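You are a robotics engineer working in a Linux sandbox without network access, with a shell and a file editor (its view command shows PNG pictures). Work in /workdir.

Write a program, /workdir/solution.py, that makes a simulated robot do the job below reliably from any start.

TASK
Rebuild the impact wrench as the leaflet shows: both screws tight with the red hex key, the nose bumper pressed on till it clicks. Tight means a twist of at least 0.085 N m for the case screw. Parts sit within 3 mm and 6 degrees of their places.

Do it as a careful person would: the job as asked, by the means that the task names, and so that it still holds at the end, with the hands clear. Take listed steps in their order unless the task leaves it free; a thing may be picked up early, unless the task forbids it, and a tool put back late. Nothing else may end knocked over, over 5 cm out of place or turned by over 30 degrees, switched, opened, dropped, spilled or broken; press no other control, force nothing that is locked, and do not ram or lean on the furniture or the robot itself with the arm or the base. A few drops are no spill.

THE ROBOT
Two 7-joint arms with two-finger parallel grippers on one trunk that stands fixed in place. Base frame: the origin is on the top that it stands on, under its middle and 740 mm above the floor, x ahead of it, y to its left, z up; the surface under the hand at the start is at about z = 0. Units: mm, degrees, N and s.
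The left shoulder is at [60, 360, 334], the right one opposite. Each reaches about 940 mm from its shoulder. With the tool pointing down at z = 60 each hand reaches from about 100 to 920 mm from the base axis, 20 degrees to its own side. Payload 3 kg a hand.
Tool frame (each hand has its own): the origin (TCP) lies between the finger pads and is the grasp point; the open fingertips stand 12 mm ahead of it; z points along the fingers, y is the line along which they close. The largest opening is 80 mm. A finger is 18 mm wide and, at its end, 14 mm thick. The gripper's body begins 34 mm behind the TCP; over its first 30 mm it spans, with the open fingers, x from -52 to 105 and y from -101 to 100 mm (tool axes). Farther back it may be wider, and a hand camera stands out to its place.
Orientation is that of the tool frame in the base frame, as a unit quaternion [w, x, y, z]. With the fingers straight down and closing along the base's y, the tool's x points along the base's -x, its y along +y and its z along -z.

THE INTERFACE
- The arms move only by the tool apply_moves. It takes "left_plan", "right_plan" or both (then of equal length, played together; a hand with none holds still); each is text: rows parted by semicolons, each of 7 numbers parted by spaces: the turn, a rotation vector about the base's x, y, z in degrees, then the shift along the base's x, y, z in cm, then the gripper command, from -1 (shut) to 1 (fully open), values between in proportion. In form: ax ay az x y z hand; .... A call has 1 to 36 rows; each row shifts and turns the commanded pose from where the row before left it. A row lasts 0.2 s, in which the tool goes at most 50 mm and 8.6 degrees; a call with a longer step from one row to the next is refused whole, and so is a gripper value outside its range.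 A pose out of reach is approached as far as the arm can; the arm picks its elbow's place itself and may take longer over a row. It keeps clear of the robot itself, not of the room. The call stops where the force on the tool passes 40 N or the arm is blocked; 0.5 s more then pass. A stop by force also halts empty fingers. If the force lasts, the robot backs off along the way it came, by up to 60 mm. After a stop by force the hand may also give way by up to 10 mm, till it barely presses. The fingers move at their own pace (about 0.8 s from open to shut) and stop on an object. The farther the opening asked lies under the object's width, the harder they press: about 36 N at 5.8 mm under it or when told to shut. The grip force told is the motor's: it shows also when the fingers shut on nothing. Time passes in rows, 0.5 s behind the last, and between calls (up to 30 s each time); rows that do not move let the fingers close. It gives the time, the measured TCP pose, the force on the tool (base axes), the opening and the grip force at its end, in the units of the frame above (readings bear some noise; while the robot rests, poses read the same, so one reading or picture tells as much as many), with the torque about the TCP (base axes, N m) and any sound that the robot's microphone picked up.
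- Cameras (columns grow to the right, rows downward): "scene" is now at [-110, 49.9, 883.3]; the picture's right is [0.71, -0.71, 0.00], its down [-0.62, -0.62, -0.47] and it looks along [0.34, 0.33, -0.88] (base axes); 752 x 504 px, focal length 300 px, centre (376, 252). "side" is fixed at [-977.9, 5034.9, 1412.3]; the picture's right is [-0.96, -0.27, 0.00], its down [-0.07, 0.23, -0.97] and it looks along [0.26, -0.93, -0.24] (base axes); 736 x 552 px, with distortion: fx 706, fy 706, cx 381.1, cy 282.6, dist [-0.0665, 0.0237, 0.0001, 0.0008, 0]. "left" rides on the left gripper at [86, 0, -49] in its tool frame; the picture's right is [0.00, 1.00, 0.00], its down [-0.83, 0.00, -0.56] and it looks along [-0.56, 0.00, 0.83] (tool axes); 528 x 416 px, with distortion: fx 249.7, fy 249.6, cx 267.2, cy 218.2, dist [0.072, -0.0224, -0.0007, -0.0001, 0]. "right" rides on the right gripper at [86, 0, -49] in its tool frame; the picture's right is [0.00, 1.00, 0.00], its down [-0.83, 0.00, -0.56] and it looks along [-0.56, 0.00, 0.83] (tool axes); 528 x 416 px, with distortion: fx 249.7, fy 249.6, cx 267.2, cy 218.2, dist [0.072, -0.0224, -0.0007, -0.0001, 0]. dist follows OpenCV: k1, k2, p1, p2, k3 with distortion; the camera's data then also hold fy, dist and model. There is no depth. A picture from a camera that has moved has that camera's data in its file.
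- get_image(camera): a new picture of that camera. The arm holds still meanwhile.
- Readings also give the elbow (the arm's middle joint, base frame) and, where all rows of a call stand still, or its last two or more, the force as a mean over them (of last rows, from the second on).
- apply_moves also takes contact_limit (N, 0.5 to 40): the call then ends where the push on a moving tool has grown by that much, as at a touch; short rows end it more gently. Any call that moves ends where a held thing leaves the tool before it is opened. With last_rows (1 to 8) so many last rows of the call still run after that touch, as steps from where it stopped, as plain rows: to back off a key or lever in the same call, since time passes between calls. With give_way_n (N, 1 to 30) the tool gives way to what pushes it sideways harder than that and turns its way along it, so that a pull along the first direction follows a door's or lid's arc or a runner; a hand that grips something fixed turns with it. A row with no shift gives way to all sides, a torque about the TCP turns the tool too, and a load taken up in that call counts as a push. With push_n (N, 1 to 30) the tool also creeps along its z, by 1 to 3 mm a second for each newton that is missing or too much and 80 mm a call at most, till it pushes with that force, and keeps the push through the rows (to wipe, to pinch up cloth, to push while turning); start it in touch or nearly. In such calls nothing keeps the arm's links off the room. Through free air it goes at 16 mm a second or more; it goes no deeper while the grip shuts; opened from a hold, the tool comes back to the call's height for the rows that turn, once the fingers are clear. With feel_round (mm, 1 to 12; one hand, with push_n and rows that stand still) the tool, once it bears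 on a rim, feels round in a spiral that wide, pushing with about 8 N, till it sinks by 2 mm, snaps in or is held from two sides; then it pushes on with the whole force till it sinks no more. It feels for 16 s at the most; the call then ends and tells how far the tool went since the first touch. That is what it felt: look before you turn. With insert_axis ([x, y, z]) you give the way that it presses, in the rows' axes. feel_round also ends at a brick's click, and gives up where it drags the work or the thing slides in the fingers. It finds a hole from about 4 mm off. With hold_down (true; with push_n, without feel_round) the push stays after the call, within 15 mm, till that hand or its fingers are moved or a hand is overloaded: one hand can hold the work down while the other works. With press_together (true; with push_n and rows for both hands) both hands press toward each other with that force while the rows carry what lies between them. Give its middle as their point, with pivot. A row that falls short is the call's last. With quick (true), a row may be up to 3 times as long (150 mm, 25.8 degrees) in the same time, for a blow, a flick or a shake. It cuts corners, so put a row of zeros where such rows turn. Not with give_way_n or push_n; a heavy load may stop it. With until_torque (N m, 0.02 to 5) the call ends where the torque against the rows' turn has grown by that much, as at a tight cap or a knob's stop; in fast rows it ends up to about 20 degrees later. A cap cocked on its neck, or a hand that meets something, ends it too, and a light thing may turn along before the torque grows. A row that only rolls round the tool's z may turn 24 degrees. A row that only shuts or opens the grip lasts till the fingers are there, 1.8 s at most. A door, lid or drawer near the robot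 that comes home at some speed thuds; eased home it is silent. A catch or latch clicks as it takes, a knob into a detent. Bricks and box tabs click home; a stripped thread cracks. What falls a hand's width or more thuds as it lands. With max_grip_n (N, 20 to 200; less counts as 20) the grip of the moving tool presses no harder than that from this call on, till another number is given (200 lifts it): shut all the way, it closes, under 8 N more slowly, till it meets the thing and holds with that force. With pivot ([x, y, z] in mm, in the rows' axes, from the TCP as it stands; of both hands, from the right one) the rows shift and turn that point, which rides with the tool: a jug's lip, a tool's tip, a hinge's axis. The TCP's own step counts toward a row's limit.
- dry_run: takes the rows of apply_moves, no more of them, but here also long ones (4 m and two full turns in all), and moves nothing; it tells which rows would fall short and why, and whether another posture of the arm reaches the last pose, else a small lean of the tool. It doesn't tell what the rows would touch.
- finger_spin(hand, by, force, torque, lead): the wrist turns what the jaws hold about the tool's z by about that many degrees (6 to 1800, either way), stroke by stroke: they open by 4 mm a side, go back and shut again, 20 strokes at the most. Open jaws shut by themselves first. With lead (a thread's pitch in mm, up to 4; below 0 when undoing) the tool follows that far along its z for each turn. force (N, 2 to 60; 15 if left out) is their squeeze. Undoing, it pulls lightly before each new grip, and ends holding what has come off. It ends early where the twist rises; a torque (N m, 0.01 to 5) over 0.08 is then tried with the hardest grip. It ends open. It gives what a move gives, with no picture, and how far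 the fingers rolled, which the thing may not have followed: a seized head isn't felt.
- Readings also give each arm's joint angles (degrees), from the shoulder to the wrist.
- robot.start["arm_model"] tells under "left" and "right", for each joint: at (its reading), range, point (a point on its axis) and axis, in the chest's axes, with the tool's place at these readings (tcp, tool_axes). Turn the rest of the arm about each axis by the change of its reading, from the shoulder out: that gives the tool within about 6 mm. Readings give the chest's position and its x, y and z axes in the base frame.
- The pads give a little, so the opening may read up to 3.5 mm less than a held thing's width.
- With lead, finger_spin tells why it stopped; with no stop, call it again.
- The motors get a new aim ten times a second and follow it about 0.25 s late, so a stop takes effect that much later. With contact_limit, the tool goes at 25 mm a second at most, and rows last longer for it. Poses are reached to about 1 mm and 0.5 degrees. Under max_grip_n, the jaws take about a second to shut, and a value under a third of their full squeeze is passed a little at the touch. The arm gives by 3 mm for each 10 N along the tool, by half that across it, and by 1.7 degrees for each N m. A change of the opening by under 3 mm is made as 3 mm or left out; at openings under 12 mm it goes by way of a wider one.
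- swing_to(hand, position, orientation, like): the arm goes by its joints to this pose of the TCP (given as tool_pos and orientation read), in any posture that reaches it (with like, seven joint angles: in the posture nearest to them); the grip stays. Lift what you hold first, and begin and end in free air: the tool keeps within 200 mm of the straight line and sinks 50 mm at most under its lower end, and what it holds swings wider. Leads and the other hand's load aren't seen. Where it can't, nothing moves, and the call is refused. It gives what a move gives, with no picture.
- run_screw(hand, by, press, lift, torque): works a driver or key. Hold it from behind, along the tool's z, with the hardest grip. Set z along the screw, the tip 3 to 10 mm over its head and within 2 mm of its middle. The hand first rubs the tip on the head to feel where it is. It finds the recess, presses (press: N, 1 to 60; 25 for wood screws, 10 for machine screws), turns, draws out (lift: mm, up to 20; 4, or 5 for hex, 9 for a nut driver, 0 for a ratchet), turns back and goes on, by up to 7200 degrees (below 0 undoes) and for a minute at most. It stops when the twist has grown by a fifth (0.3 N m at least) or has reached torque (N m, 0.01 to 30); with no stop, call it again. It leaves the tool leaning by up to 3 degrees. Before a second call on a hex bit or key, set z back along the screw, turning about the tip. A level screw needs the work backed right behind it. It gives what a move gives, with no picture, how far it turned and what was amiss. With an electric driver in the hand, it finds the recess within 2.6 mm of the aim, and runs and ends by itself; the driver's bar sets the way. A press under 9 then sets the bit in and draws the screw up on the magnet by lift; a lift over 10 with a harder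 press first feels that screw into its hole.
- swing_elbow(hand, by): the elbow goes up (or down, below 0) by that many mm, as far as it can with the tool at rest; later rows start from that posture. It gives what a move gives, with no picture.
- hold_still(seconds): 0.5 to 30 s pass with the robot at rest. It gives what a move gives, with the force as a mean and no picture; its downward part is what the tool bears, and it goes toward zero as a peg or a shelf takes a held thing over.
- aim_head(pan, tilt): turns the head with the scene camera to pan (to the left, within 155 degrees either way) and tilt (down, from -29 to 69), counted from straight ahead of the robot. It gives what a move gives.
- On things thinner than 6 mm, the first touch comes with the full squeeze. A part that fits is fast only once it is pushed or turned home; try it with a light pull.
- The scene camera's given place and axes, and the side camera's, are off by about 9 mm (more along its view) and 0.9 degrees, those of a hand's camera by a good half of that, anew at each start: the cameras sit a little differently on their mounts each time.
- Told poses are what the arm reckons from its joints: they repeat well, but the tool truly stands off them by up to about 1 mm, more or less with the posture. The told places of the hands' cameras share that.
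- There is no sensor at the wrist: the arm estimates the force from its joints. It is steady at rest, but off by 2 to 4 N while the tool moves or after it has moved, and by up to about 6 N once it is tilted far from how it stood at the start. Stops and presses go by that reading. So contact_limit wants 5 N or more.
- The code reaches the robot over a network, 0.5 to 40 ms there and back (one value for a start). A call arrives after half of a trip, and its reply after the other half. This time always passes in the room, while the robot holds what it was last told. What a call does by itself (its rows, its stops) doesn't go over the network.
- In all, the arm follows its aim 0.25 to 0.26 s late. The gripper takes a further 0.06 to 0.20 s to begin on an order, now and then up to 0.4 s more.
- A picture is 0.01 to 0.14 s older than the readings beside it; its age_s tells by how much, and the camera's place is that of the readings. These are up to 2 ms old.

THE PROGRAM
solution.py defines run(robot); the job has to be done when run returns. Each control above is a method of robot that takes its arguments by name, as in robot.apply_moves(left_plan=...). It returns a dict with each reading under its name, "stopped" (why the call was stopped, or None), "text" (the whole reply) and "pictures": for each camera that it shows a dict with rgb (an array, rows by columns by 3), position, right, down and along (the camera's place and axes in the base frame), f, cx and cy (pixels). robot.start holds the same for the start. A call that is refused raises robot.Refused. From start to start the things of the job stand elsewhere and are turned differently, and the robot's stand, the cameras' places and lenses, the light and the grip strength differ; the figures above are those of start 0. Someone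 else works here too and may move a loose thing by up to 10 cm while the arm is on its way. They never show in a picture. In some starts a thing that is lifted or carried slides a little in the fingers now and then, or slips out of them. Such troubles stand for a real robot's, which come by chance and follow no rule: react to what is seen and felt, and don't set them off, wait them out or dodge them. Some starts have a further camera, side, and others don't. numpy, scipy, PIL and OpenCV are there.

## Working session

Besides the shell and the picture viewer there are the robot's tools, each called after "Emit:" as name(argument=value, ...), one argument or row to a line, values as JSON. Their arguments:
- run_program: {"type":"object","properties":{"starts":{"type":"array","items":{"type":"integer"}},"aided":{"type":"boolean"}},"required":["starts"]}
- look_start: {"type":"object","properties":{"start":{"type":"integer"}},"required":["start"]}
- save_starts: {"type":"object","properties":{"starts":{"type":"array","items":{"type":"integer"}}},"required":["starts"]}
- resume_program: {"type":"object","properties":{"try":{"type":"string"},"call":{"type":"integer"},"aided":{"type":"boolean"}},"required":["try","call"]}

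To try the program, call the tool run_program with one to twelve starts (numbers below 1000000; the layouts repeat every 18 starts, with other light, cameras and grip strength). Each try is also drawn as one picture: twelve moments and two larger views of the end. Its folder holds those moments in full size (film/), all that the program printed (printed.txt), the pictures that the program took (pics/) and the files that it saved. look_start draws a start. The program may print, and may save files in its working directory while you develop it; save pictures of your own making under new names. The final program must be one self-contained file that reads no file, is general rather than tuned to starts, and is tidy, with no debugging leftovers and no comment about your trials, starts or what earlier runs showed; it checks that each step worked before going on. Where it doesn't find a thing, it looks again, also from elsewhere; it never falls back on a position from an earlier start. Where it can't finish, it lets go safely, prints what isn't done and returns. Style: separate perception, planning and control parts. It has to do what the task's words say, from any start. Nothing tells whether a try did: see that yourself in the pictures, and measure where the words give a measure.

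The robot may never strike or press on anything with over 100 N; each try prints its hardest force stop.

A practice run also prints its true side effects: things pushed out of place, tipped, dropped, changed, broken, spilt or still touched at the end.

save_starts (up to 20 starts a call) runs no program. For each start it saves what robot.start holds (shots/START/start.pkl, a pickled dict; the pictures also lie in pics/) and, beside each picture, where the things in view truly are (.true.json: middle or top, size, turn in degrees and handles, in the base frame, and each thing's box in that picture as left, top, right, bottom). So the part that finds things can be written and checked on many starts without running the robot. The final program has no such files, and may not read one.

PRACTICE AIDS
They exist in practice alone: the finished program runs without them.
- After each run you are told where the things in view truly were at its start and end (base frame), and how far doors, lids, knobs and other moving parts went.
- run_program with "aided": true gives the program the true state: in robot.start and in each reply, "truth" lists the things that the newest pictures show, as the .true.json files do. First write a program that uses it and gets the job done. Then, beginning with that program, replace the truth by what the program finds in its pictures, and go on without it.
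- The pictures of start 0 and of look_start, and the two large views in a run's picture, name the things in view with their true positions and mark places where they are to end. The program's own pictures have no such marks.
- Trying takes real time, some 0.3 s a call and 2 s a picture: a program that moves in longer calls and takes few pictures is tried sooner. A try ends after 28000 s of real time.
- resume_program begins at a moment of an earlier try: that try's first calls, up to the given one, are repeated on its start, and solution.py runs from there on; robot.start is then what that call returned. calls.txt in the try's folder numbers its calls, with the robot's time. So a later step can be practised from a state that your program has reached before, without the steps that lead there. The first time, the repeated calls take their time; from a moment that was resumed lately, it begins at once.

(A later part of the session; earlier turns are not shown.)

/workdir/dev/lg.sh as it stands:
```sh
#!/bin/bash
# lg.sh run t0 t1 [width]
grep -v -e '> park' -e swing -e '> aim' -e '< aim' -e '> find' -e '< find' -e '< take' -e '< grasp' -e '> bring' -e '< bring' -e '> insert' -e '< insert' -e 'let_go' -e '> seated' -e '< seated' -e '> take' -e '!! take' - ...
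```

```bash
cd /workdir && cat src/e_ctrl.py src/f_work.py | head -330
```

```text
# =============================================================================
# Control
# =============================================================================

class Link:
    """The robot, with its newest readings."""

    def __init__(self, robot):
        self.robot = robot
        self.readings = dict(robot.start)
        self.sounds = []

    @property
    def clicked(self):
        return any("snap" in sound or "click" in sound for sound in self.sounds)

    def call(self, name, **arguments):
        reply = getattr(self.robot, name)(**arguments)
        self.readings.update(reply)
        self.sounds += [reply["heard"]] if reply.get("heard") else []
        return reply


class Hand:
    """The moves of one arm and its gripper."""

    def __init__(self, link, side):
        self.link, self.side = link, side
        self.kinematics = Kinematics(link.readings["arm_model"][side], link.readings["chest position"])
        self.planner = ArmPlanner(self.kinematics)
        self.opening = self.gap
        self.load = None
        self.aimed = self.pose

    def reading(self, name):
        return np.array(self.link.readings[f"{self.side}_{name}"], float)

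    @property
    def pose(self):
        w, x, y, z = self.reading("orientation")
        return pose(self.reading("tool_pos"), Rotation.from_quat([x, y, z, w]).as_rotvec(degrees=True))

    @property
    def joints(self):
        return self.reading("joint angles")

    @property
    def gap(self):
        return float(self.reading("finger_gap"))

    @property
    def held_pose(self):
        return self.pose @ inverse(self.load.grip)

    def call(self, name, **arguments):
        """Make a move, and make sure afterwards that what was held is still there."""
        reply = self.link.call(name, **arguments)
        if self.load and (self.gap < max(2, self.load.kind.width - 5) or "left the tool" in (reply["stopped"] or "")):
            load, self.load = self.load, None
            self.set_fingers(load.kind.release)
            raise Gone(load.kind, self.pose)
        return reply

    def shut_on(self, thing):
        """Shut the fingers on a thing. Whether they hold it."""
        self.set_fingers(0)
        if not -4.5 < self.gap - thing.kind.width < 2 or self.gap < 2:
            self.set_fingers(thing.kind.opening)
            return False
        self.load = Load(thing, inverse(settled(thing, self.pose)))
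        return True

    def plan(self, rows):
        """The argument that plays rows of (turn, shift) with the present grip."""
        grip = np.clip(self.opening / 40 - 1, -1, 1)
        text = "; ".join(" ".join(f"{value:.4f}" for value in (*row[:3], *row[3:] / 10, grip)) for row in rows)
        return {f"{self.side}_plan": text}

    def play(self, rows, **options):
        rows = np.array(rows, float).reshape(-1, 6)
        for first in range(0, len(rows), 36):
            reply = self.call("apply_moves", **self.plan(rows[first:first + 36]), **options)
            if reply["stopped"]:
                break
        return reply

    def rows_through(self, targets, step):
        """Rows shift the arm's aim. After a free move that lies nearer to the last target than the reading does."""
        rows, start = [], self.pose
        miss = way_between(start, self.aimed)
        if length(miss[:3]) < 1 and length(miss[3:]) < 1.5:
            start = nudged(start, 0.6 * np.roll(miss, 3))
        for target, stride in zip(targets, np.broadcast_to(step, len(targets))):
            way = way_between(start, target)
            count = int(max(1, np.ceil(length(way[:3]) / 8), np.ceil(length(way[3:]) / stride)))
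            rows += [way / count] * count
            start = target
        return rows

    def glide(self, *targets, step=20.0, **options):
        """Move in straight lines through poses, step mm a row; each leg may have its own step."""
        rows, self.aimed = self.rows_through(targets, step), targets[-1]
        return self.play(rows, **options)

    def settle(self, target):
        """Take out the error that is left at the end of a move, if it is more than the arm's usual one."""
        miss = way_between(self.pose, target)
        if length(miss[:3]) > 0.8 or length(miss[3:]) > 1.1:
            self.glide(target)

    def can_glide(self, *targets):
        rows = np.array(self.rows_through(targets, 40))
        rows = [some.sum(0) for some in np.array_split(rows, min(36, len(rows)))]
        reply = self.link.call("dry_run", **self.plan(rows))
        return "would fall short" not in reply["text"]

    def swing(self, joints, tool=None):
        """Go to a posture joint by joint, in pieces that keep near a straight line."""
        start, end = self.pose, self.kinematics.tool(joints) if tool is None else tool
        half = (self.joints + joints) / 2
        middle, small = self.kinematics.tool(half)[:3, 3], np.abs(joints - self.joints).max() < 20
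        if small or (length(middle - (start + end)[:3, 3] / 2) < 130 and middle[2] > min(start[2, 3], end[2, 3]) - 30):
            x, y, z, w = Rotation.from_matrix(end[:3, :3]).as_quat()
            try:
                reply = self.call("swing_to", hand=self.side, position=end[:3, 3].tolist(),
                                  orientation=[float(v) for v in (w, x, y, z)], like=[float(q) for q in joints])
                if reply["stopped"]:
                    raise Trouble(f"the {self.side} arm was stopped: {reply['stopped']}")
                return
            except self.link.robot.Refused as refusal:
                if small:
                    self.planner.barred.append(joints)
                    raise Trouble(f"the {self.side} arm cannot go that way: {refusal}") from refusal
        self.swing(half)
        self.swing(joints, tool)

    def set_fingers(self, opening, **options):
        self.opening = opening
        return self.play(np.zeros((2, 6)), **options)


class Mover:
    """Moves the arms through the air, and takes things and puts them down."""

    def __init__(self, robot):
        self.link = Link(robot)
        self.hands = {side: Hand(self.link, side) for side in OTHER}
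        self.bench = Bench()
        self.planner = Planner(self.hands, self.bench)
        self.eyes = Eyes(self.link, self.bench)

    def travel(self, hand, joints, tool=None):
        """Take an arm to a posture. Where it can, it carries its load there upright and slowly."""
        way = self.planner.way(hand, joints)
        level = hand.load and self.planner.level_way(hand, way)
        if level and hand.can_glide(*level):
            if hand.glide(*level, step=30)["stopped"]:
                raise Trouble(f"the {hand.side} arm was stopped on its way")
            way = self.planner.way(hand, joints)
        for stop in way[:-1]:
            hand.swing(stop)
        hand.swing(way[-1], tool)

    def park(self, hand, joints=ArmPlanner.PARKS[0]):
        if np.abs(hand.joints - joints).max() > 10:
            self.travel(hand, joints)

    def go(self, reach):
        self.park(self.hands[OTHER[reach.side]], reach.park)
        self.travel(self.hands[reach.side], reach.joints, reach.hover)

    def rise(self, hand, height):
        """Go up till the fingers, or what they hold, are at that height, or as far as the arm can."""
        lowest = hand.held_pose[2, 3] if hand.load else hand.pose[2, 3] - FINGERTIP
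        targets = [raised(hand.pose, share * (height - lowest)) for share in (1, 0.7, 0.4, 0.2)]
        for target in targets if height > lowest + 5 else []:
            if hand.can_glide(target):
                hand.glide(target)
                return

    def inspect(self, hand, thing):
        """Look at a loose thing from above, if the arm can. Whether it is still there."""
        for distance, slant in ((200, 10), (200, 30), (280, 20)):
            reach = self.planner.looking(hand.side, thing.pose[:3, 3], distance + thing.kind.height, slant)
            if reach:
                self.go(reach)
                return self.eyes.find(hand, thing, others=True)
        return True

    def grasp(self, thing, reach):
        """Try one grip. Whether the thing is now held; it is not if it was not where it was thought to be."""
        hand, kind = self.hands[reach.side], thing.kind
        grip = inverse(thing.pose) @ reach.tool
        camera_looks_flat = (reach.tool @ MOUNT)[2, 2] > -0.7
        if camera_looks_flat and not self.inspect(hand, thing):
            return False
        self.go(reach)
        hand.set_fingers(kind.opening)
        for close in (False, True):
            if close:
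                hand.glide(backed_off(thing.pose @ grip, kind.close_look))
            there = self.eyes.find(hand, thing, others=not close)
            tool = thing.pose @ grip
            if not there or self.planner.hand_cost([tool, backed_off(tool, 35)], kind.opening, self.bench.room(thing), 1.5) is None:
                self.rise(hand, 120)
                return False
        if not hand.can_glide(tool):
            self.rise(hand, 120)
            raise Trouble("the grip is out of reach")
        if not hand.glide(tool, step=5, contact_limit=8)["stopped"]:
            hand.settle(tool)
            if hand.shut_on(thing):
                self.bench.things.remove(thing)
                self.bench.carried.add(kind.part)
                hand.glide(raised(hand.pose, kind.sunk + 5), step=10)
                self.rise(hand, max(120, self.bench.height_at(thing.pose) + 15))
                return True
        hand.glide(backed_off(tool, kind.close_look))
        self.rise(hand, 120)
        raise Trouble(f"the fingers did not get round the {kind.name}")

    def take(self, thing, seat=None):
        """Take a thing, if need be after getting it, or what is in the way, to a free place. Gives the hand."""
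        failed = []
        for _ in range(10):
            if thing not in self.bench.things:
                raise Gone(thing.kind, thing.pose)
            reach = self.planner.taking(thing, seat, failed)
            if reach is None:
                self.make_room(thing, seat, failed)
                continue
            try:
                if self.grasp(thing, reach):
                    return self.hands[reach.side]
            except Trouble:
                failed.append(reach)
        raise Trouble(f"could not take the {thing.kind.name}")

    def make_room(self, thing, seat, failed):
        """Move a thing that cannot be taken for its seat, or else what is in the way of that, to a free place."""
        if seat and thing.kind not in (WASHER, SCREW) and self.planner.taking(thing, None, failed):
            return self.set_down(self.take(thing), seat)
        blocker = self.planner.blocker(thing, failed)
        if blocker is None:
            raise Trouble(f"there is no room for the hand round the {thing.kind.name}")
        self.set_down(self.take(blocker), None)

    def bring(self, hand, seat):
        """Carry the held thing to above its seat. Gives the pose that it is to have there."""
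        failed = []
        for _ in range(5):
            reach = self.planner.placing(hand.side, hand.load.thing, hand.load.grip, seat, failed)
            if reach is None:
                break
            try:
                self.go(reach)
                if hand.can_glide(reach.tool):
                    return reach.tool @ inverse(hand.load.grip)
            except Trouble:
                pass
            failed.append(reach)
        raise Trouble(f"could not bring the {hand.load.kind.name} to its place")

    def line_up(self, hand, seat):
        """Hold the thing just over its seat, going by what the camera sees. Gives the tool's pose at the seat."""
        for _ in range(3):
            goal, grip = self.bring(hand, seat), hand.load.grip
            target = self.eyes.aim(hand, goal, seat.landmark)
            if length(turn_between(grip, hand.load.grip)) < 5:
                hand.glide(raised(target, seat.entry + 5), step=10)
                target = self.eyes.aim(hand, goal, seat.landmark)
            if length(turn_between(grip, hand.load.grip)) < 5:
                hand.glide(raised(target, seat.entry + 3))
                hand.settle(raised(target, seat.entry + 3))
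                return target
            self.rise(hand, seat.pose[2, 3] + seat.top + 20)
        raise Trouble(f"the {hand.load.kind.name} keeps turning in the fingers")

    def draw_out(self, hand, seat):
        """Lift the held thing clear of its seat, unless it sticks. A long one may have been levered round: look at it."""
        if hand.glide(raised(hand.pose, max(0, seat.pose[2, 3] + seat.entry + 6 - hand.held_pose[2, 3])), step=6)["stopped"]:
            raise Gone(self.let_go(hand, hand.held_pose).kind, seat.pose)
        views = []
        for _ in range(3 if hand.load.kind in (SCREW, KEY) else 0):
            self.rise(hand, hand.held_pose[2, 3] + 25)
            views.append(self.eyes.look(hand))
        if views:
            self.eyes.refind_grip(views, hand)
        self.rise(hand, seat.pose[2, 3] + seat.top + 10)

    def is_home(self, hand, depth):
        """Whether the held thing has gone down to a depth. It may have slid in the fingers on the way."""
        if hand.held_pose[2, 3] - depth > 3.5:
            self.eyes.correct_grip(self.eyes.look(hand), hand)
        return -5 < hand.held_pose[2, 3] - depth < 3.5

    def insert(self, hand, seat):
        """Lower the held thing into its seat, slowly where it may touch. Gives its pose there."""
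        depth = seat.pose[2, 3]
        for _ in range(3):
            mouth = target = self.line_up(hand, seat)
            if seat.ends:
                miss = min(moved(self.bench.plate, seat.ends) - (mouth @ inverse(hand.load.grip))[:3, 3], key=length)
                target = shifted(mouth, miss * min(1, 4 / length(miss)))
            hand.glide(raised(mouth, max(seat.entry - 4, 4)), raised(target, 4), raised(target, -3),
                       step=(1.3, 2.5, 1.0), contact_limit=6)
            if hand.held_pose[2, 3] - depth > 2:
                hand.play(np.zeros((5, 6)), push_n=7, insert_axis=[0, 0, -1])
            if not self.is_home(hand, depth):
                hand.play(np.zeros((3, 6)), push_n=10, feel_round=3, insert_axis=[0, 0, -1])
            if self.is_home(hand, depth):
                return standing((*hand.held_pose[:2, 3], depth), yaw_of(hand.held_pose))
            self.draw_out(hand, seat)
        raise Trouble(f"the {hand.load.kind.name} does not go in")

    def let_go(self, hand, where):
        """Open the fingers and lift them clear. Gives the thing that they held."""
        thing, hand.load = hand.load.thing, None
        thing.pose = where
        hand.set_fingers(thing.kind.release)
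        hand.glide(raised(hand.pose, 15), step=8)
        self.rise(hand, max(125, self.bench.height_at(where) + 25, where[2, 3] + thing.kind.height + 25))
        return thing

    def put(self, hand, seat):
        """Leave the held thing loose at a place on the bench or in its holder."""
        thing = self.let_go(hand, self.insert(hand, seat))
        self.bench.things.append(thing)
        if not self.eyes.find(hand, thing):
```

```bash
cd /workdir && cat src/e_ctrl.py src/f_work.py | tail -n +330
```

```text
        if not self.eyes.find(hand, thing):
            raise Gone(thing.kind, thing.pose)

    def spare_seat(self, hand, then=None):
        seat = self.planner.spare_seat(hand, then)
        if seat is None:
            raise Trouble(f"there is no free place for the {hand.load.kind.name}")
        return seat

    def set_down(self, hand, then):
        self.put(hand, self.spare_seat(hand, then))

    def lay_down(self, hand):
        """Lower the held thing, however it lies in the fingers, till it meets a free place of the bench."""
        kind = hand.load.kind
        for seat in self.planner.free_places(hand.side, hand.load.thing):
            reach = self.planner.hovering([hand.side], raised(seat.pose, kind.height + 40))
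            if reach:
                self.go(reach)
                hand.glide(raised(reach.tool, FINGERTIP - reach.tool[2, 3]), step=3, contact_limit=6)
                self.let_go(hand, seat.pose)
                raise Gone(kind, seat.pose)

    def pass_over(self, giver):
        """Hand a fallen part to the other hand, which takes it by its top. Gives that hand."""
        kind, taker = giver.load.kind, self.hands[OTHER[giver.side]]
        give = self.planner.meeting(giver.side, kind, giver.load.grip)
        if give is None:
            raise Trouble("the hands cannot meet")
        take = give.partner
        self.go(give)
        self.travel(taker, take.joints, take.hover)
        taker.set_fingers(kind.part.opening)
        passed = Thing(kind.part, giver.held_pose @ kind.shape.rest)
        stopped = taker.glide(backed_off(take.tool, 40), take.tool, step=(20, 5), contact_limit=8)["stopped"]
        if stopped or not taker.shut_on(passed):
            taker.glide(take.hover)
            raise Trouble(f"the {kind.name} could not be passed on")
        passed.pose, giver.load = None, None
        giver.set_fingers(kind.opening)
        giver.glide(backed_off(giver.pose, 90), step=10)
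        return taker

    def take_fallen(self, thing, seat):
        """Get a fallen part upright into a hand. If its turn is unknown, or its seat out of reach, stand it on a free place."""
        hand = self.pass_over(self.take(thing, seat))
        if (thing.kind.period or not thing.kind.part.period) and self.planner.can_place(hand, seat):
            return hand
        stood = self.let_go(hand, self.insert(hand, self.spare_seat(hand, seat)))
        raise Gone(stood.kind, stood.pose)

    def put_back(self):
        """Leave what the hands hold where it was taken from, or else on the bench."""
        for hand in self.hands.values():
            try:
                if hand.load:
                    self.put(hand, self.spare_seat(hand) if hand.load.thing.pose is None else home_of(hand.load.thing))
            except Trouble:
                if hand.load:
                    self.lay_down(hand)


class Worker(Mover):
    """Does the steps of the job."""

    SPOTS = [("left", 400, 400), ("left", 390, 100), ("left", 190, -60), ("left", 270, -330),
             ("right", 400, -280), ("right", 380, -20), ("right", 180, 150), ("right", 280, 400)]
    TWIST = 0.15

    def __init__(self, robot):
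        super().__init__(robot)
        self.key_home = KEY_HOME

    def views_of(self, spots, slant=0):
        """Pictures of places on the bench, from high above."""
        views = []
        for side, x, y in spots:
            hand, reach = self.hands[side], self.planner.looking(side, (x, y, 0), 340, slant)
            if reach:
                self.go(reach)
                if hand.gap < 70:
                    hand.set_fingers(80)
                views.append(self.eyes.look(hand))
        return views

    def calibrate(self, hand):
        """Picture the plate from three sides, turning only the last joint, to true the hand's camera."""
        for height in (110, 135):
            reach = self.planner.hovering([hand.side], raised(self.bench.plate, height))
            if reach:
                self.park(self.hands[OTHER[hand.side]], reach.park)
                views = []
                for roll in sorted((-160, -45, 75), reverse=hand.joints[6] > -45):
                    self.travel(hand, np.r_[reach.joints[:6], roll])
                    views.append(self.eyes.look(hand))
                if self.eyes.true_camera(views):
                    return
        raise Trouble(f"the {hand.side} camera does not show the motor's plate well")

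    def survey(self):
        """Learn how the cameras sit and where all things are."""
        views = self.views_of(self.SPOTS)
        for camera in self.eyes.cameras.values():
            self.eyes.place_camera([view for view in views if view.source is camera])
        if not self.eyes.find_fixtures(views):
            views += self.views_of(self.SPOTS, slant=20)
            if not self.eyes.find_fixtures(views):
                raise Trouble("the jig, the rack or the leaflet is not to be seen")
        for side in ("right", "left"):
            self.calibrate(self.hands[side])
        self.eyes.take_stock(views)
        self.search()
        rack_yaw = yaw_of(self.bench.fixtures[RACK])
        for washer in self.bench.loose(WASHER):
            self.bench.fixtures[STAND] = standing((*washer.pose[:2, 3], 0), rack_yaw)
        for key in self.bench.loose(KEY):
            self.key_home = replace(KEY_HOME, pose=standing(KEY_HOLE, yaw_of(key.pose) - rack_yaw))

    def search(self, place=None):
        """Look for the parts that are missing: round the place where one was last, then all over the bench."""
        rounds = [(self.SPOTS, 0), (self.SPOTS, 20)]
        if place is not None:
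            x, y = place[:2, 3]
            rounds.insert(0, ([("left" if y > 0 else "right", x, y)], 0))
        for spots, slant in rounds:
            if self.bench.missing():
                self.eyes.take_stock(self.views_of(spots, slant))

    def fetch(self, kind, seat):
        """Have a part of a kind in a grip that suits a seat. Gives the hand."""
        for hand in self.hands.values():
            if hand.load and hand.load.kind is kind and self.planner.can_place(hand, seat):
                return hand
        self.put_back()
        if not self.bench.loose(kind):
            self.search()
        thing = min(self.bench.loose(kind), key=lambda thing: apart(thing.pose, seat.pose), default=None)
        if thing is None:
            raise Trouble(f"the {kind.name} is not to be seen")
        return self.take_fallen(thing, seat) if thing.kind.fallen else self.take(thing, seat)

    def confirm(self, hand, kind, where):
        """Look, from several sides if need be, whether a part sits at a pose. If so, gives it as a fitted thing."""
        seen = self.eyes.seated(hand, kind, where)
        for bearing in (90, 210):
            reach = seen is None and self.planner.looking(hand.side, where[:3, 3], kind.height + 190, 30,
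                                                          yaw_of(hand.pose) + bearing + np.array([0, -30, 30]))
            if reach:
                self.go(reach)
                seen = self.eyes.seated(hand, kind, where)
        if seen is None:
            return None
        self.bench.things.append(Thing(kind, seen, fitted=True))
        return self.bench.things[-1]

    def leave_seated(self, hand, seat, where):
        """Let go of a part in its seat, and make sure that it sits there. Gives the part."""
        kind = self.let_go(hand, where).kind
        thing = self.confirm(hand, kind, raised(where, -seat.drop))
        if thing is None:
            raise Gone(kind, where)
        return thing

    def fit(self, kind, seat):
        """Put a part in its seat, unless it has got there by itself. If it sits askew, put it in once more."""
        seat = self.bench.resolve(seat)
        hand = self.hands["left" if seat.pose[1, 3] > 0 else "right"]
        thing = kind in self.bench.missing() and self.confirm(hand, kind, raised(seat.pose, -seat.drop))
        for _ in range(2):
            if thing and seat.admits(thing.pose):
                return
            if thing:
                thing.fitted = False
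            hand = self.fetch(kind, seat)
            thing = self.leave_seated(hand, seat, self.insert(hand, seat))

    def tighten(self, seat):
        """Turn a screw in with the key till the twist rises. A key that jams beside the head feels alike, so do it twice."""
        seat, stops = self.bench.resolve(seat), 0
        for _ in range(30):
            hand = self.fetch(KEY, seat)
            self.line_up(hand, seat)
            reply = hand.call("run_screw", hand=hand.side, by=4000, press=10, lift=5, torque=self.TWIST)
            end = hand.pose
            hand.glide(backed_off(end, 10), step=4)
            self.draw_out(hand, seat)
            tip = end @ inverse(hand.load.grip)
            if reply.get("turned", 0) > 100:
                stops = 0
            if "twist" in (reply["stopped"] or "") and 6 < seat.pose[2, 3] - tip[2, 3] < 17 and apart(tip, seat.pose) < 8:
                stops += 1
            if stops == 2:
                return
        raise Trouble("a screw does not come tight")

    def return_key(self):
        seat = self.bench.resolve(self.key_home)
        if not any(key.kind is KEY and apart(key.pose, seat.pose) < 10 for key in self.bench.loose()):
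            self.put(self.fetch(KEY, seat), seat)

    def press_bumper(self):
        """Put the bumper over the nose, and press on its rim with the fingertips, harder each time, till it clicks."""
        seat = self.bench.resolve(NOSE)
        if BUMPER not in self.bench.missing():
            hand = self.fetch(BUMPER, seat)
            self.link.sounds.clear()
            self.let_go(hand, self.insert(hand, seat))
        reach = self.planner.hovering(list(OTHER), raised(seat.pose, 60), 45)
        if reach is None:
            raise Trouble("the nose is out of reach")
        hand = self.hands[reach.side]
        self.go(reach)
        hand.set_fingers(BUMPER.width - 8)
        above = self.eyes.drift(self.eyes.look(hand), seat.landmark, [(BUMPER.shape, seat.pose)]) @ reach.tool
        rim = raised(above, BUMPER.height + FINGERTIP - 60)
        hand.glide(raised(rim, 14), raised(rim, -3), step=(10, 1.2), contact_limit=6)
        for force in (16, 22, 29):
            if not self.link.clicked:
                hand.play(np.zeros((8, 6)), push_n=force)
        if not self.link.clicked:
            hand.glide(raised(rim, -14), step=0.5, contact_limit=36)
        hand.glide(above, step=10)
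        if not (self.link.clicked and self.confirm(hand, BUMPER, seat.pose)):
            raise Trouble("the nose bumper does not click on")

    def persist(self, step):
        """Do a step. After a mishap, put things in order and do it again."""
        mishap = None
        for _ in range(8):
            try:
                if isinstance(mishap, Gone):
                    for hand in self.hands.values():
                        self.rise(hand, 130)
                    self.search(mishap.place)
                elif mishap:
                    self.put_back()
                return step()
            except (Gone, Trouble) as error:
                mishap = error
        raise Trouble(str(mishap))

    def withdraw(self):
        """Let go of what is still held, and lift the hands clear."""
        for move in (self.put_back, *(partial(self.rise, hand, 330) for hand in self.hands.values())):
            try:
                move()
            except (Gone, Trouble) as error:
                print(f"While leaving: {error}")

    def steps(self):
        """The job, as words and what does them."""
        return [("find the parts", self.survey),
                *((f"fit a {kind.name}", partial(self.fit, kind, seat)) for kind, seat in ASSEMBLY),
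                *(("tighten a case screw", partial(self.tighten, seat)) for seat in SCREW_HEADS),
                ("put the key back", self.return_key),
                ("press the nose bumper on", self.press_bumper)]


def run(robot):
    worker = Worker(robot)
    steps = worker.steps()
    try:
        while steps:
            worker.persist(steps[0][1])
            steps.pop(0)
    except Trouble as trouble:
        print(f"Stopped because {trouble}. Not done: {'; '.join(words for words, _ in steps)}.")
    worker.withdraw()
```

View /workdir/runs/040_start88/film.png

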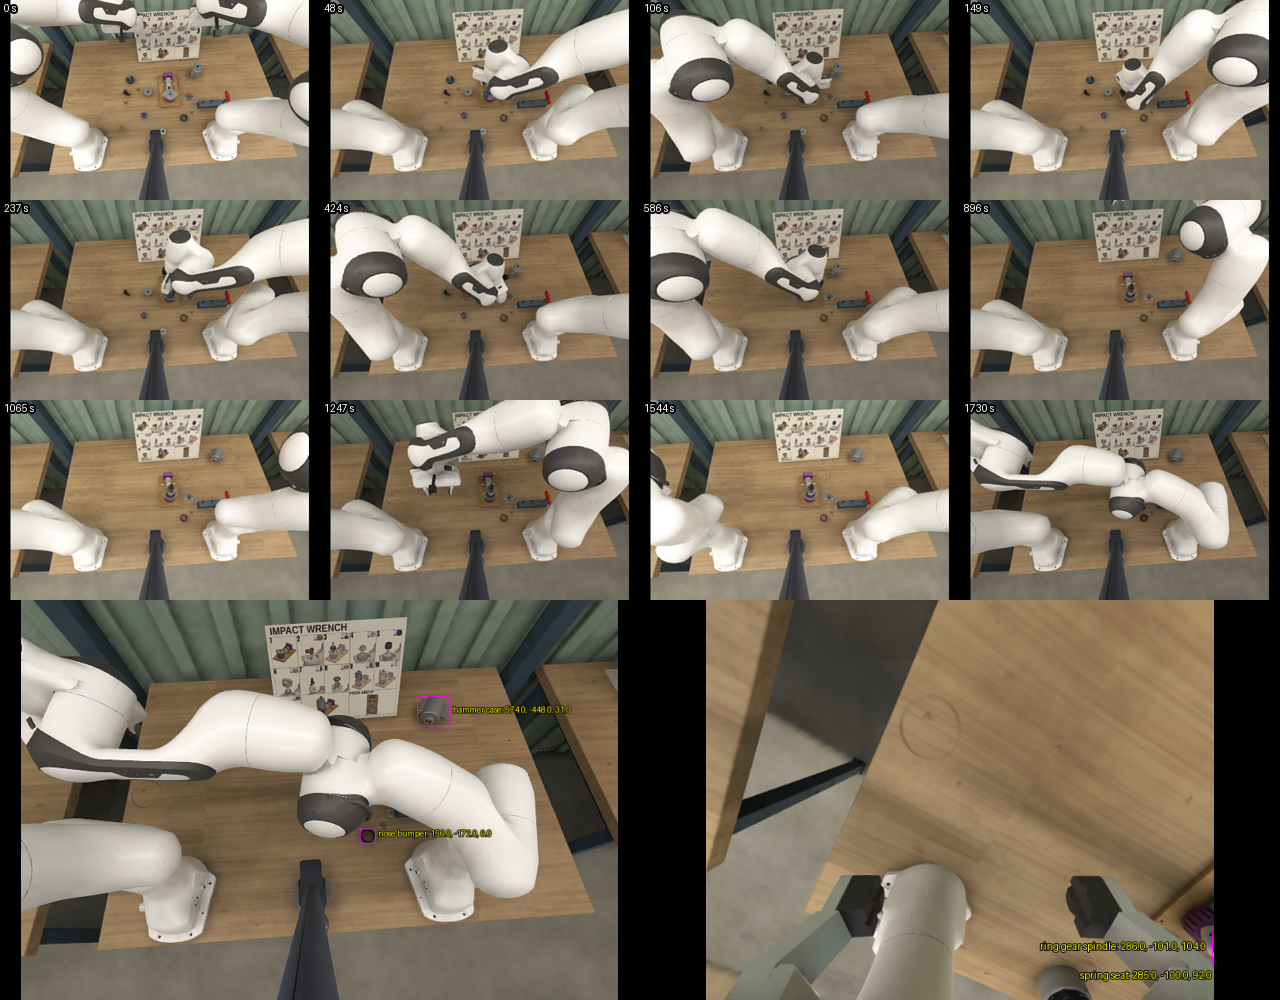

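```bash
cd /workdir && bash dev/lg.sh 040_start88 545 720 150 | head -70
```

```text
547 !! grasp Trouble('the right arm cannot go that way: it found no way there; nothing moved')
547 > grasp washer<290.2 -224.5 12 y0 t0> Reach(left <290.2 -224.5 20.5 y-120 t0> hover111 c103 q[87 30 -20 110 15 43 -61.])
564 #350 l <290.1 -224.1 131.9 y-120 t0.2> F [0.1 1.1 -1.5] gap 52.4 
564 M thrust washer m0.94 [0.1 -0.5 0 0 0 0 ] 
566 #352 l <290.8 -225.4 61 y-120 t0.1> F [0.8 0.1 -1.1] gap 52.4 
566 M thrust washer m0.90 [-0.1 -0.4 0 0 0 0 ] 
569 #355 l <290.5 -225.2 19.9 y-120 t0.2> F [0.4 0.6 -0.9] gap 52.4 {cl: 8} 
570 #356 l <290.5 -225.4 20.1 y-120 t0.4> F [0.8 0.5 -0.6] gap 34.7 
571 #357 l <290.3 -224.7 28.8 y-120 t0.3> F [1.1 0.5 -0.8] gap 34.7 
572 #359 l <290.3 -224.2 128.5 y-120 t0.4> F [0.2 0.4 -2.1] gap 34.7 
572 WAY 2 [-33 -26 29 24 -13 1 5.]
572 LEVEL 4 2 dq33
575 #361 l <286.5 -101.3 211.5 y-119.5 t0.3> F [-0.1 1.8 -0.5] gap 34.7 
575 WAY 2 [-32 0 32 0 -3 0 2.]
578 grip m0.75 [-0.2 0 0.1 0 0.4 0 ] 
578 M square drive anvil m0.68 [-0.2 -0.3 -0.5 0 0 0.6] 
579 #366 l <286.2 -101.2 194.4 y-118.6 t0.9> F [0.3 -0.1 0.2] gap 34.7 
579 grip m0.75 [-0.3 0 0.2 0 0.4 0 ] 
579 M square drive anvil m0.64 [0 -0.2 -0.2 0 0 0.6] 
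580 #368 l <286.2 -100.8 193 y-118.6 t0.9> F [0.3 1.4 -0.7] gap 34.7 
586 #369 l <286.3 -101.4 151.3 y-118.9 t0.4> F [0.2 1.5 0.1] gap 34.7 {cl: 6} T
587 #370 l <286.2 -100.9 151.5 y-118.9 t0.6> F [0 0.4 -1.5] gap 43.9 
588 #371 l <286.2 -100.6 166.5 y-118.9 t0.5> F [0.1 0.8 -2.1] gap 43.9 
589 #373 l <285.7 -100.4 216.6 y-118.9 t0.5> F [0.3 1.4 -1.8] gap 43.9 
589 M thrust washer m0.75 [0.1 0.7 0.3 -0.3 0.3 0 ] 
589 > fit hammer case seat<0 0 0 y90 t0>
589 > grasp case<455.3 -286.5 0 y-51.2 t0> Reach(left <455.3 -286.5 92.5 y-51.2 t0> hover65 c30 q[58 49 1 69 -1 61 8.])
595 #376 l <454.9 -286.5 157.2 y-51.2 t0.2> F [0.1 0.5 -0.6] gap 47.9 
595 M hammer case m0.69 [0.5 0 0 0 0 0.4] 
597 #378 l <456.8 -287 132.7 y-50.7 t0.1> F [0.2 2.2 -1.3] gap 47.9 
597 M hammer case m0.68 [0 -0.3 0 0 0 0 ] 
600 #381 l <456.4 -286.9 92.5 y-50.7 t0.1> F [-0.1 1.6 -1 ] gap 47.9 {cl: 8} 
601 #382 l <456.4 -286.7 92.4 y-50.7 t0.1> F [0 -0.5 -0.8] gap 32 
602 #383 l <456.1 -285.7 96.2 y-50.6 t0.1> F [1.2 0.6 -3.1] gap 32 
603 #385 l <456.5 -286 213.5 y-50.6 t0.1> F [1.1 0.6 -3.2] gap 32 
603 WAY 2 [22 -50 -16 61 -1 -12 -33.]
603 LEVEL 5 2 dq61
605 #387 l <389.5 -225.2 298.2 y-68.2 t0.5> F [0.6 0.9 -1.9] gap 0 heard: thud | : the held thing left the tool
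606 #388 l <389.6 -225.3 298.1 y-68.2 t0.5> F [0.2 0.1 -0.5] gap 40.1 
606 !! bring Gone('the hammer case does not stay where it is meant to be')
606 !! insert Gone('the hammer case does not stay where it is meant to be')
606 > search <389.6 -225.3 298.1 y-68.2 t0.5>
621 #395 r <427.7 -203 250.6 y29.9 t34.6> F [0.1 -0.3 -0.1] gap 79.9 
631 #401 l <437.4 378.2 251 y-29.9 t34.3> F [-0.5 1.9 -1 ] gap 79.9 
660 STOCK + case<173.2 591.1 0 y-31 t0> 
660 > fit hammer case seat<0 0 0 y90 t0>
660 > grasp case<173.2 591.1 0 y-31 t0> Reach(left <176 598.4 95.3 y-111 t27> hover65 c95 q[-67 -8 2 156 2 59 -178.])
688 M hammer case m0.10 [4.8 -4.7 0 0 0 -4 ] 
688 > search <173.2 591.1 0 y-31 t0>
```

```bash
cd /workdir && bash dev/lg.sh 040_start75 375 540 150 | grep -v '^[0-9]* *WAY' | head -70; echo; grep -n "force on the tool passed\|over 40\|stopped" runs/040_start90/log.txt | grep -v "TOUCH" | grep -v "twist" | cut -c1-330 | head -20
```

```text
375 #254 r <284.9 0.1 142.4 y30.6 t0.1> F [0.2 -0.6 0.9] gap 59.6 
375 #256 r <284.9 0.1 174.4 y30.6 t0.2> F [-2.1 -1.2 -0.2] gap 59.6 
375 M striking hammer m0.68 [0.8 0.4 -0.1 0.9 -0.5 1.9] 
375 > fit square drive anvil seat<0 0 20 y0 t0>
375 > grasp anvil<383.3 146.3 0 y98.9 t0> Reach(right <383.3 146.3 26 y-21.1 t0> hover106 c23 q[61 25 -3 116 2 39 77.])
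381 #260 r <383.5 145.9 131.4 y-21.1 t0.2> F [-1 -2.5 1.4] gap 34.7 
381 M square drive anvil m0.57 [-0.2 -0.5 0 0 0 0 ] 
384 #262 r <383.4 146.5 73.8 y-21.1 t0.4> F [-1.4 -1.4 1.2] gap 34.7 
384 M square drive anvil m0.58 [0 -0.4 0 0 0 -0.4] 
387 #265 r <382.6 145.9 26.7 y-21.6 t0.4> F [-1.9 -1 1.5] gap 34.7 {cl: 8} 
388 #266 r <382.4 145.5 26.6 y-21.6 t0.3> F [-1.7 -1 1.8] gap 18.2 
389 #267 r <382.4 145.3 31.2 y-21.6 t0.3> F [-1.6 -1.6 -0.9] gap 18.2 
390 #269 r <382.4 145.1 116.4 y-21.6 t0.4> F [-0.3 -0.5 -0.3] gap 0 : the held thing left the tool
391 #270 r <382.4 145.1 116.2 y-21.6 t0.4> F [-0.4 -0.4 -0.3] gap 26 
391 !! grasp Gone('the square drive anvil does not stay where it is meant to be')
392 #272 r <382.2 144.9 142.3 y-21.6 t0.4> F [-0.5 -0.5 0.1] gap 26 
392 > search <382.4 145.1 116.2 y-21.6 t0.4>
405 STOCK + anvil<383.4 148.3 0 y99.3 t0> 
405 > fit square drive anvil seat<0 0 20 y0 t0>
405 > grasp anvil<383.4 148.3 0 y99.3 t0> Reach(left <383.4 148.3 26 y-80.7 t0> hover106 c23 q[47 -3 -14 159 -2 24 -46.])
411 #280 l <383.3 148 132 y-80.6 t0.3> F [-1.7 -0.1 -1 ] gap 34.2 
411 M square drive anvil m0.78 [0.9 -1.7 0 0 0 0 ] 
414 #282 l <384.5 147.3 72.4 y-80.6 t0.3> F [-0.5 0.1 -0.7] gap 34.2 
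414 M square drive anvil m0.78 [-0.5 -0.2 0 0 0 0 ] 
417 #285 l <383.4 145.6 25.8 y-80.6 t0.4> F [-1.3 -1.1 -0.3] gap 34.2 {cl: 8} 
418 #286 l <383.4 145.5 25.9 y-80.6 t0.3> F [-1.4 -1.5 0.1] gap 19 
418 #287 l <383.1 145.7 30.4 y-80.6 t0.3> F [-1.6 -1 -1.2] gap 19 
420 #289 l <383 146.1 146.2 y-80.6 t0.3> F [-0.4 -0.5 -0.3] gap 19 
420 LEVEL 3 2 dq16
421 #291 l <371.8 123.2 196.3 y-81.6 t0.3> F [-1.1 -0.6 0.6] gap 0 heard: thud | : the held thing left the tool
423 #292 l <371.8 123.1 196.3 y-81.6 t0.4> F [-0.9 -0.3 0.8] gap 26 
423 !! bring Gone('the square drive anvil does not stay where it is meant to be')
423 !! insert Gone('the square drive anvil does not stay where it is meant to be')
423 > search <371.8 123.1 196.3 y-81.6 t0.4>
426 #294 l <350.6 85.5 250.6 y-120.1 t34.1> F [-2.4 0.2 -0.7] gap 80.1 
426 STOCK + anvil<383.9 167.8 0 y85.7 t0> 
426 > fit square drive anvil seat<0 0 20 y0 t0>
426 > grasp anvil<383.9 167.8 0 y85.7 t0> Reach(left <383.9 167.8 26 y-94.3 t0> hover106 c18 q[28 -5 3 161 1 24 -64.])
431 #297 l <384.2 168 132.2 y-94.5 t0.2> F [-1.2 0.2 -1.4] gap 34.7 
431 M square drive anvil m0.22 [-1.3 -3 0 0 0 -1.6] 
434 #300 l <384 168.3 141.7 y-94.5 t0.2> F [-0.3 0.1 -0.4] gap 34.7 
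434 > search <383.9 167.8 0 y85.7 t0>
438 #302 l <427.9 167.3 251.1 y0.1 t34.3> F [0.5 0.1 -1 ] gap 80.1 
438 STOCK + anvil<383.3 184.2 0 y154.3 t0> 
438 > fit square drive anvil seat<0 0 20 y0 t0>
438 > grasp anvil<383.3 184.2 0 y154.3 t0> Reach(left <383.3 184.2 26 y-70.7 t0> hover106 c23 q[24 -6 5 162 1 24 -43.])
444 #305 l <383.5 183.9 131.7 y-70.8 t0.3> F [-0.7 -1 0.1] gap 34.7 
444 M square drive anvil m0.28 [2.8 0.9 0 0 0 5.9] 
447 #308 l <383.2 184 143 y-70.8 t0.3> F [-1.3 -0.3 0.3] gap 34.7 
447 > search <383.3 184.2 0 y154.3 t0>
450 #310 l <361.6 146.5 251 y-119.9 t34.1> F [-2.7 0.1 -2.8] gap 80.1 
479 #327 r <437.7 -302.2 250.7 y-30.1 t34.2> F [-1.8 -2.7 -0.4] gap 79.8 
533 STOCK + anvil<4.1 -21.6 0 y90.8 t0> 
533 > fit square drive anvil seat<0 0 20 y0 t0>
533 > make_room anvil<4.1 -21.6 0 y90.8 t0> seat<286.3 0.7 131 y-88 t0> []
533 !! make_room Trouble('there is no room for the hand round the square drive anvil')
533 > fit square drive anvil seat<0 0 20 y0 t0>
533 > make_room anvil<4.1 -21.6 0 y90.8 t0> seat<286.3 0.7 131 y-88 t0> []
533 !! make_room Trouble('there is no room for the hand round the square drive anvil')
533 > fit square drive anvil seat<0 0 20 y0 t0>
533 > make_room anvil<4.1 -21.6 0 y90.8 t0> seat<286.3 0.7 131 y-88 t0> []
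533 !! make_room Trouble('there is no room for the hand round the square drive anvil')
533 > fit square drive anvil seat<0 0 20 y0 t0>
533 > make_room anvil<4.1 -21.6 0 y90.8 t0> seat<286.3 0.7 131 y-88 t0> []
533 !! make_room Trouble('there is no room for the hand round the square drive anvil')
533 #360 dry right hand would fall short: row 3 (row 3: the arm is stretched; short by 21 mm and 0 degrees; no clear posture reaches the last pose fro

628: 589.6      #367 apply l <288.8 148.2 161.3 y135.7 t0.5> F [-0.8  0.6 -4.1] gap 31.8 {'push_n': 10, 'feel_round': 3}  the left tool went since the first touch: [2.4, -1.2, -1.1] | stops so far: 1, the hardest at 45 N | stopped in row 3 (left hand): the force on the tool passed its limit at 45 N (the readings are from after t
721: 661.4      #418 apply l <285.1 193.2 143.9 y-90.5 t0.9> F [ 2.3 -1.3 -3.3] gap 9.0 {'contact_limit': 6}  stops so far: 2, the hardest at 120 N | stopped in row 32 (left hand): the force on the tool passed its limit at 120 N (the readings are from after the stop)
841: 967.5    #503 run_s l <280.8 107.1 247.0 y-34.2 t0.3> F [-1.3 -0.1 -1.1] gap 15.0 {'by': 4000, 'press': 10, 'lift': 5, 'torque': 0.15}  stops so far: 2, the hardest at 120 N | turned: 0.0 | stopped: the bit has found no recess
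866:1023.3    #523 run_s l <293.6 106.1 227.0 y-177.7 t1.5> F [-0.7  0.1 -1.8] gap 15.0 {'by': 4000, 'press': 10, 'lift': 5, 'torque': 0.15}  stops so far: 2, the hardest at 120 N | turned: 526.0 | stopped: the work gives way under the push
966:1301.0    #603 run_s l <281.2 106.5 243.6 y-34.7 t1.3> F [-0.2 -0.2 -0.9] gap 15.0 {'by': 4000, 'press': 10, 'lift': 5, 'torque': 0.15}  stops so far: 2, the hardest at 120 N | turned: 0.0 | stopped: the bit has found no recess
1017:1371.8    #643 run_s l <284.2 193.7 247.7 y92.4 t1.4> F [-0.7  0.4  5.5] gap 15.0 {'by': 4000, 'press': 10, 'lift': 5, 'torque': 0.15}  stops so far: 2, the hardest at 120 N | turned: 0.0 | stopped: the bit has found no recess
1117:1648.5    #723 run_s l <285.4 193.2 238.8 y-32.0 t5.6> F [-1.5 -0.4 -0.1] gap 15.0 {'by': 4000, 'press': 10, 'lift': 5, 'torque': 0.15}  stops so far: 2, the hardest at 120 N | turned: 0.0 | stopped: the arm has no room here
1142:1689.1    #743 run_s l <285.6 193.3 237.4 y-89.2 t6.8> F [-2.   0.  -0.8] gap 15.0 {'by': 4000, 'press': 10, 'lift': 5, 'torque': 0.15}  stops so far: 2, the hardest at 120 N | turned: 0.0 | stopped: the arm has no room here
1192:1743.5    #783 run_s l <286.5 193.4 236.8 y20.8 t4.1> F [-1.3  0.2 -1.1] gap 15.0 {'by': 4000, 'press': 10, 'lift': 5, 'torque': 0.15}  stops so far: 2, the hardest at 120 N | turned: 0.0 | stopped: the arm has no room here
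1217:1768.8    #803 run_s l <286.2 192.7 237.8 y14.6 t4.7> F [-1.3 -0.9 -2. ] gap 15.0 {'by': 4000, 'press': 10, 'lift': 5, 'torque': 0.15}  stops so far: 2, the hardest at 120 N | turned: 0.0 | stopped: the arm has no room here
1242:1793.9    #823 run_s l <286.6 193.7 236.8 y20.8 t4.4> F [-1.5 -0.6 -1. ] gap 15.0 {'by': 4000, 'press': 10, 'lift': 5, 'torque': 0.15}  stops so far: 2, the hardest at 120 N | turned: 0.0 | stopped: the arm has no room here
1267:1818.0    #843 run_s l <287.0 193.6 236.5 y21.4 t4.4> F [-2.1 -0.5 -2.2] gap 15.0 {'by': 4000, 'press': 10, 'lift': 5, 'torque': 0.15}  stops so far: 2, the hardest at 120 N | turned: 0.0 | stopped: the arm has no room here
1292:1842.6    #863 run_s l <287.8 193.2 238.6 y13.8 t4.3> F [-0.7 -0.3 -1.6] gap 15.0 {'by': 4000, 'press': 10, 'lift': 5, 'torque': 0.15}  stops so far: 2, the hardest at 120 N | turned: 0.0 | stopped: the arm has no room here
1317:1867.5    #883 run_s l <286.7 194.3 237.0 y22.6 t4.5> F [-0.8  0.  -1.3] gap 15.0 {'by': 4000, 'press': 10, 'lift': 5, 'torque': 0.15}  stops so far: 2, the hardest at 120 N | turned: 0.0 | stopped: the arm has no room here
1342:1893.2    #903 run_s l <287.1 193.6 237.1 y14.2 t4.6> F [-1.6 -0.4 -0.7] gap 15.0 {'by': 4000, 'press': 10, 'lift': 5, 'torque': 0.15}  stops so far: 2, the hardest at 120 N | turned: 0.0 | stopped: the arm has no room here
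1367:1917.5    #923 run_s l <287.7 194.2 237.3 y22.0 t4.4> F [-2.  -0.9 -1.5] gap 15.0 {'by': 4000, 'press': 10, 'lift': 5, 'torque': 0.15}  stops so far: 2, the hardest at 120 N | turned: 0.0 | stopped: the arm has no room here
1392:1942.5    #943 run_s l <287.8 194.0 236.9 y14.3 t4.7> F [-0.4 -0.4 -1.5] gap 15.0 {'by': 4000, 'press': 10, 'lift': 5, 'torque': 0.15}  stops so far: 2, the hardest at 120 N | turned: 0.0 | stopped: the arm has no room here
1417:1967.9    #963 run_s l <286.3 193.0 238.2 y15.8 t5.2> F [-0.8  0.1 -1.3] gap 15.0 {'by': 4000, 'press': 10, 'lift': 5, 'torque': 0.15}  stops so far: 2, the hardest at 120 N | turned: 0.0 | stopped: the arm has no room here
1442:1991.6    #983 run_s l <287.0 194.1 238.2 y28.4 t4.6> F [-0.2  0.4 -0.8] gap 15.0 {'by': 4000, 'press': 10, 'lift': 5, 'torque': 0.15}  stops so far: 2, the hardest at 120 N | turned: 0.0 | stopped: the arm has no room here
1467:2015.7    #1003 run_s l <287.5 192.5 237.7 y15.6 t4.7> F [-0.6 -0.9 -2. ] gap 15.0 {'by': 4000, 'press': 10, 'lift': 5, 'torque': 0.15}  stops so far: 2, the hardest at 120 N | turned: 0.0 | stopped: the arm has no room here
```

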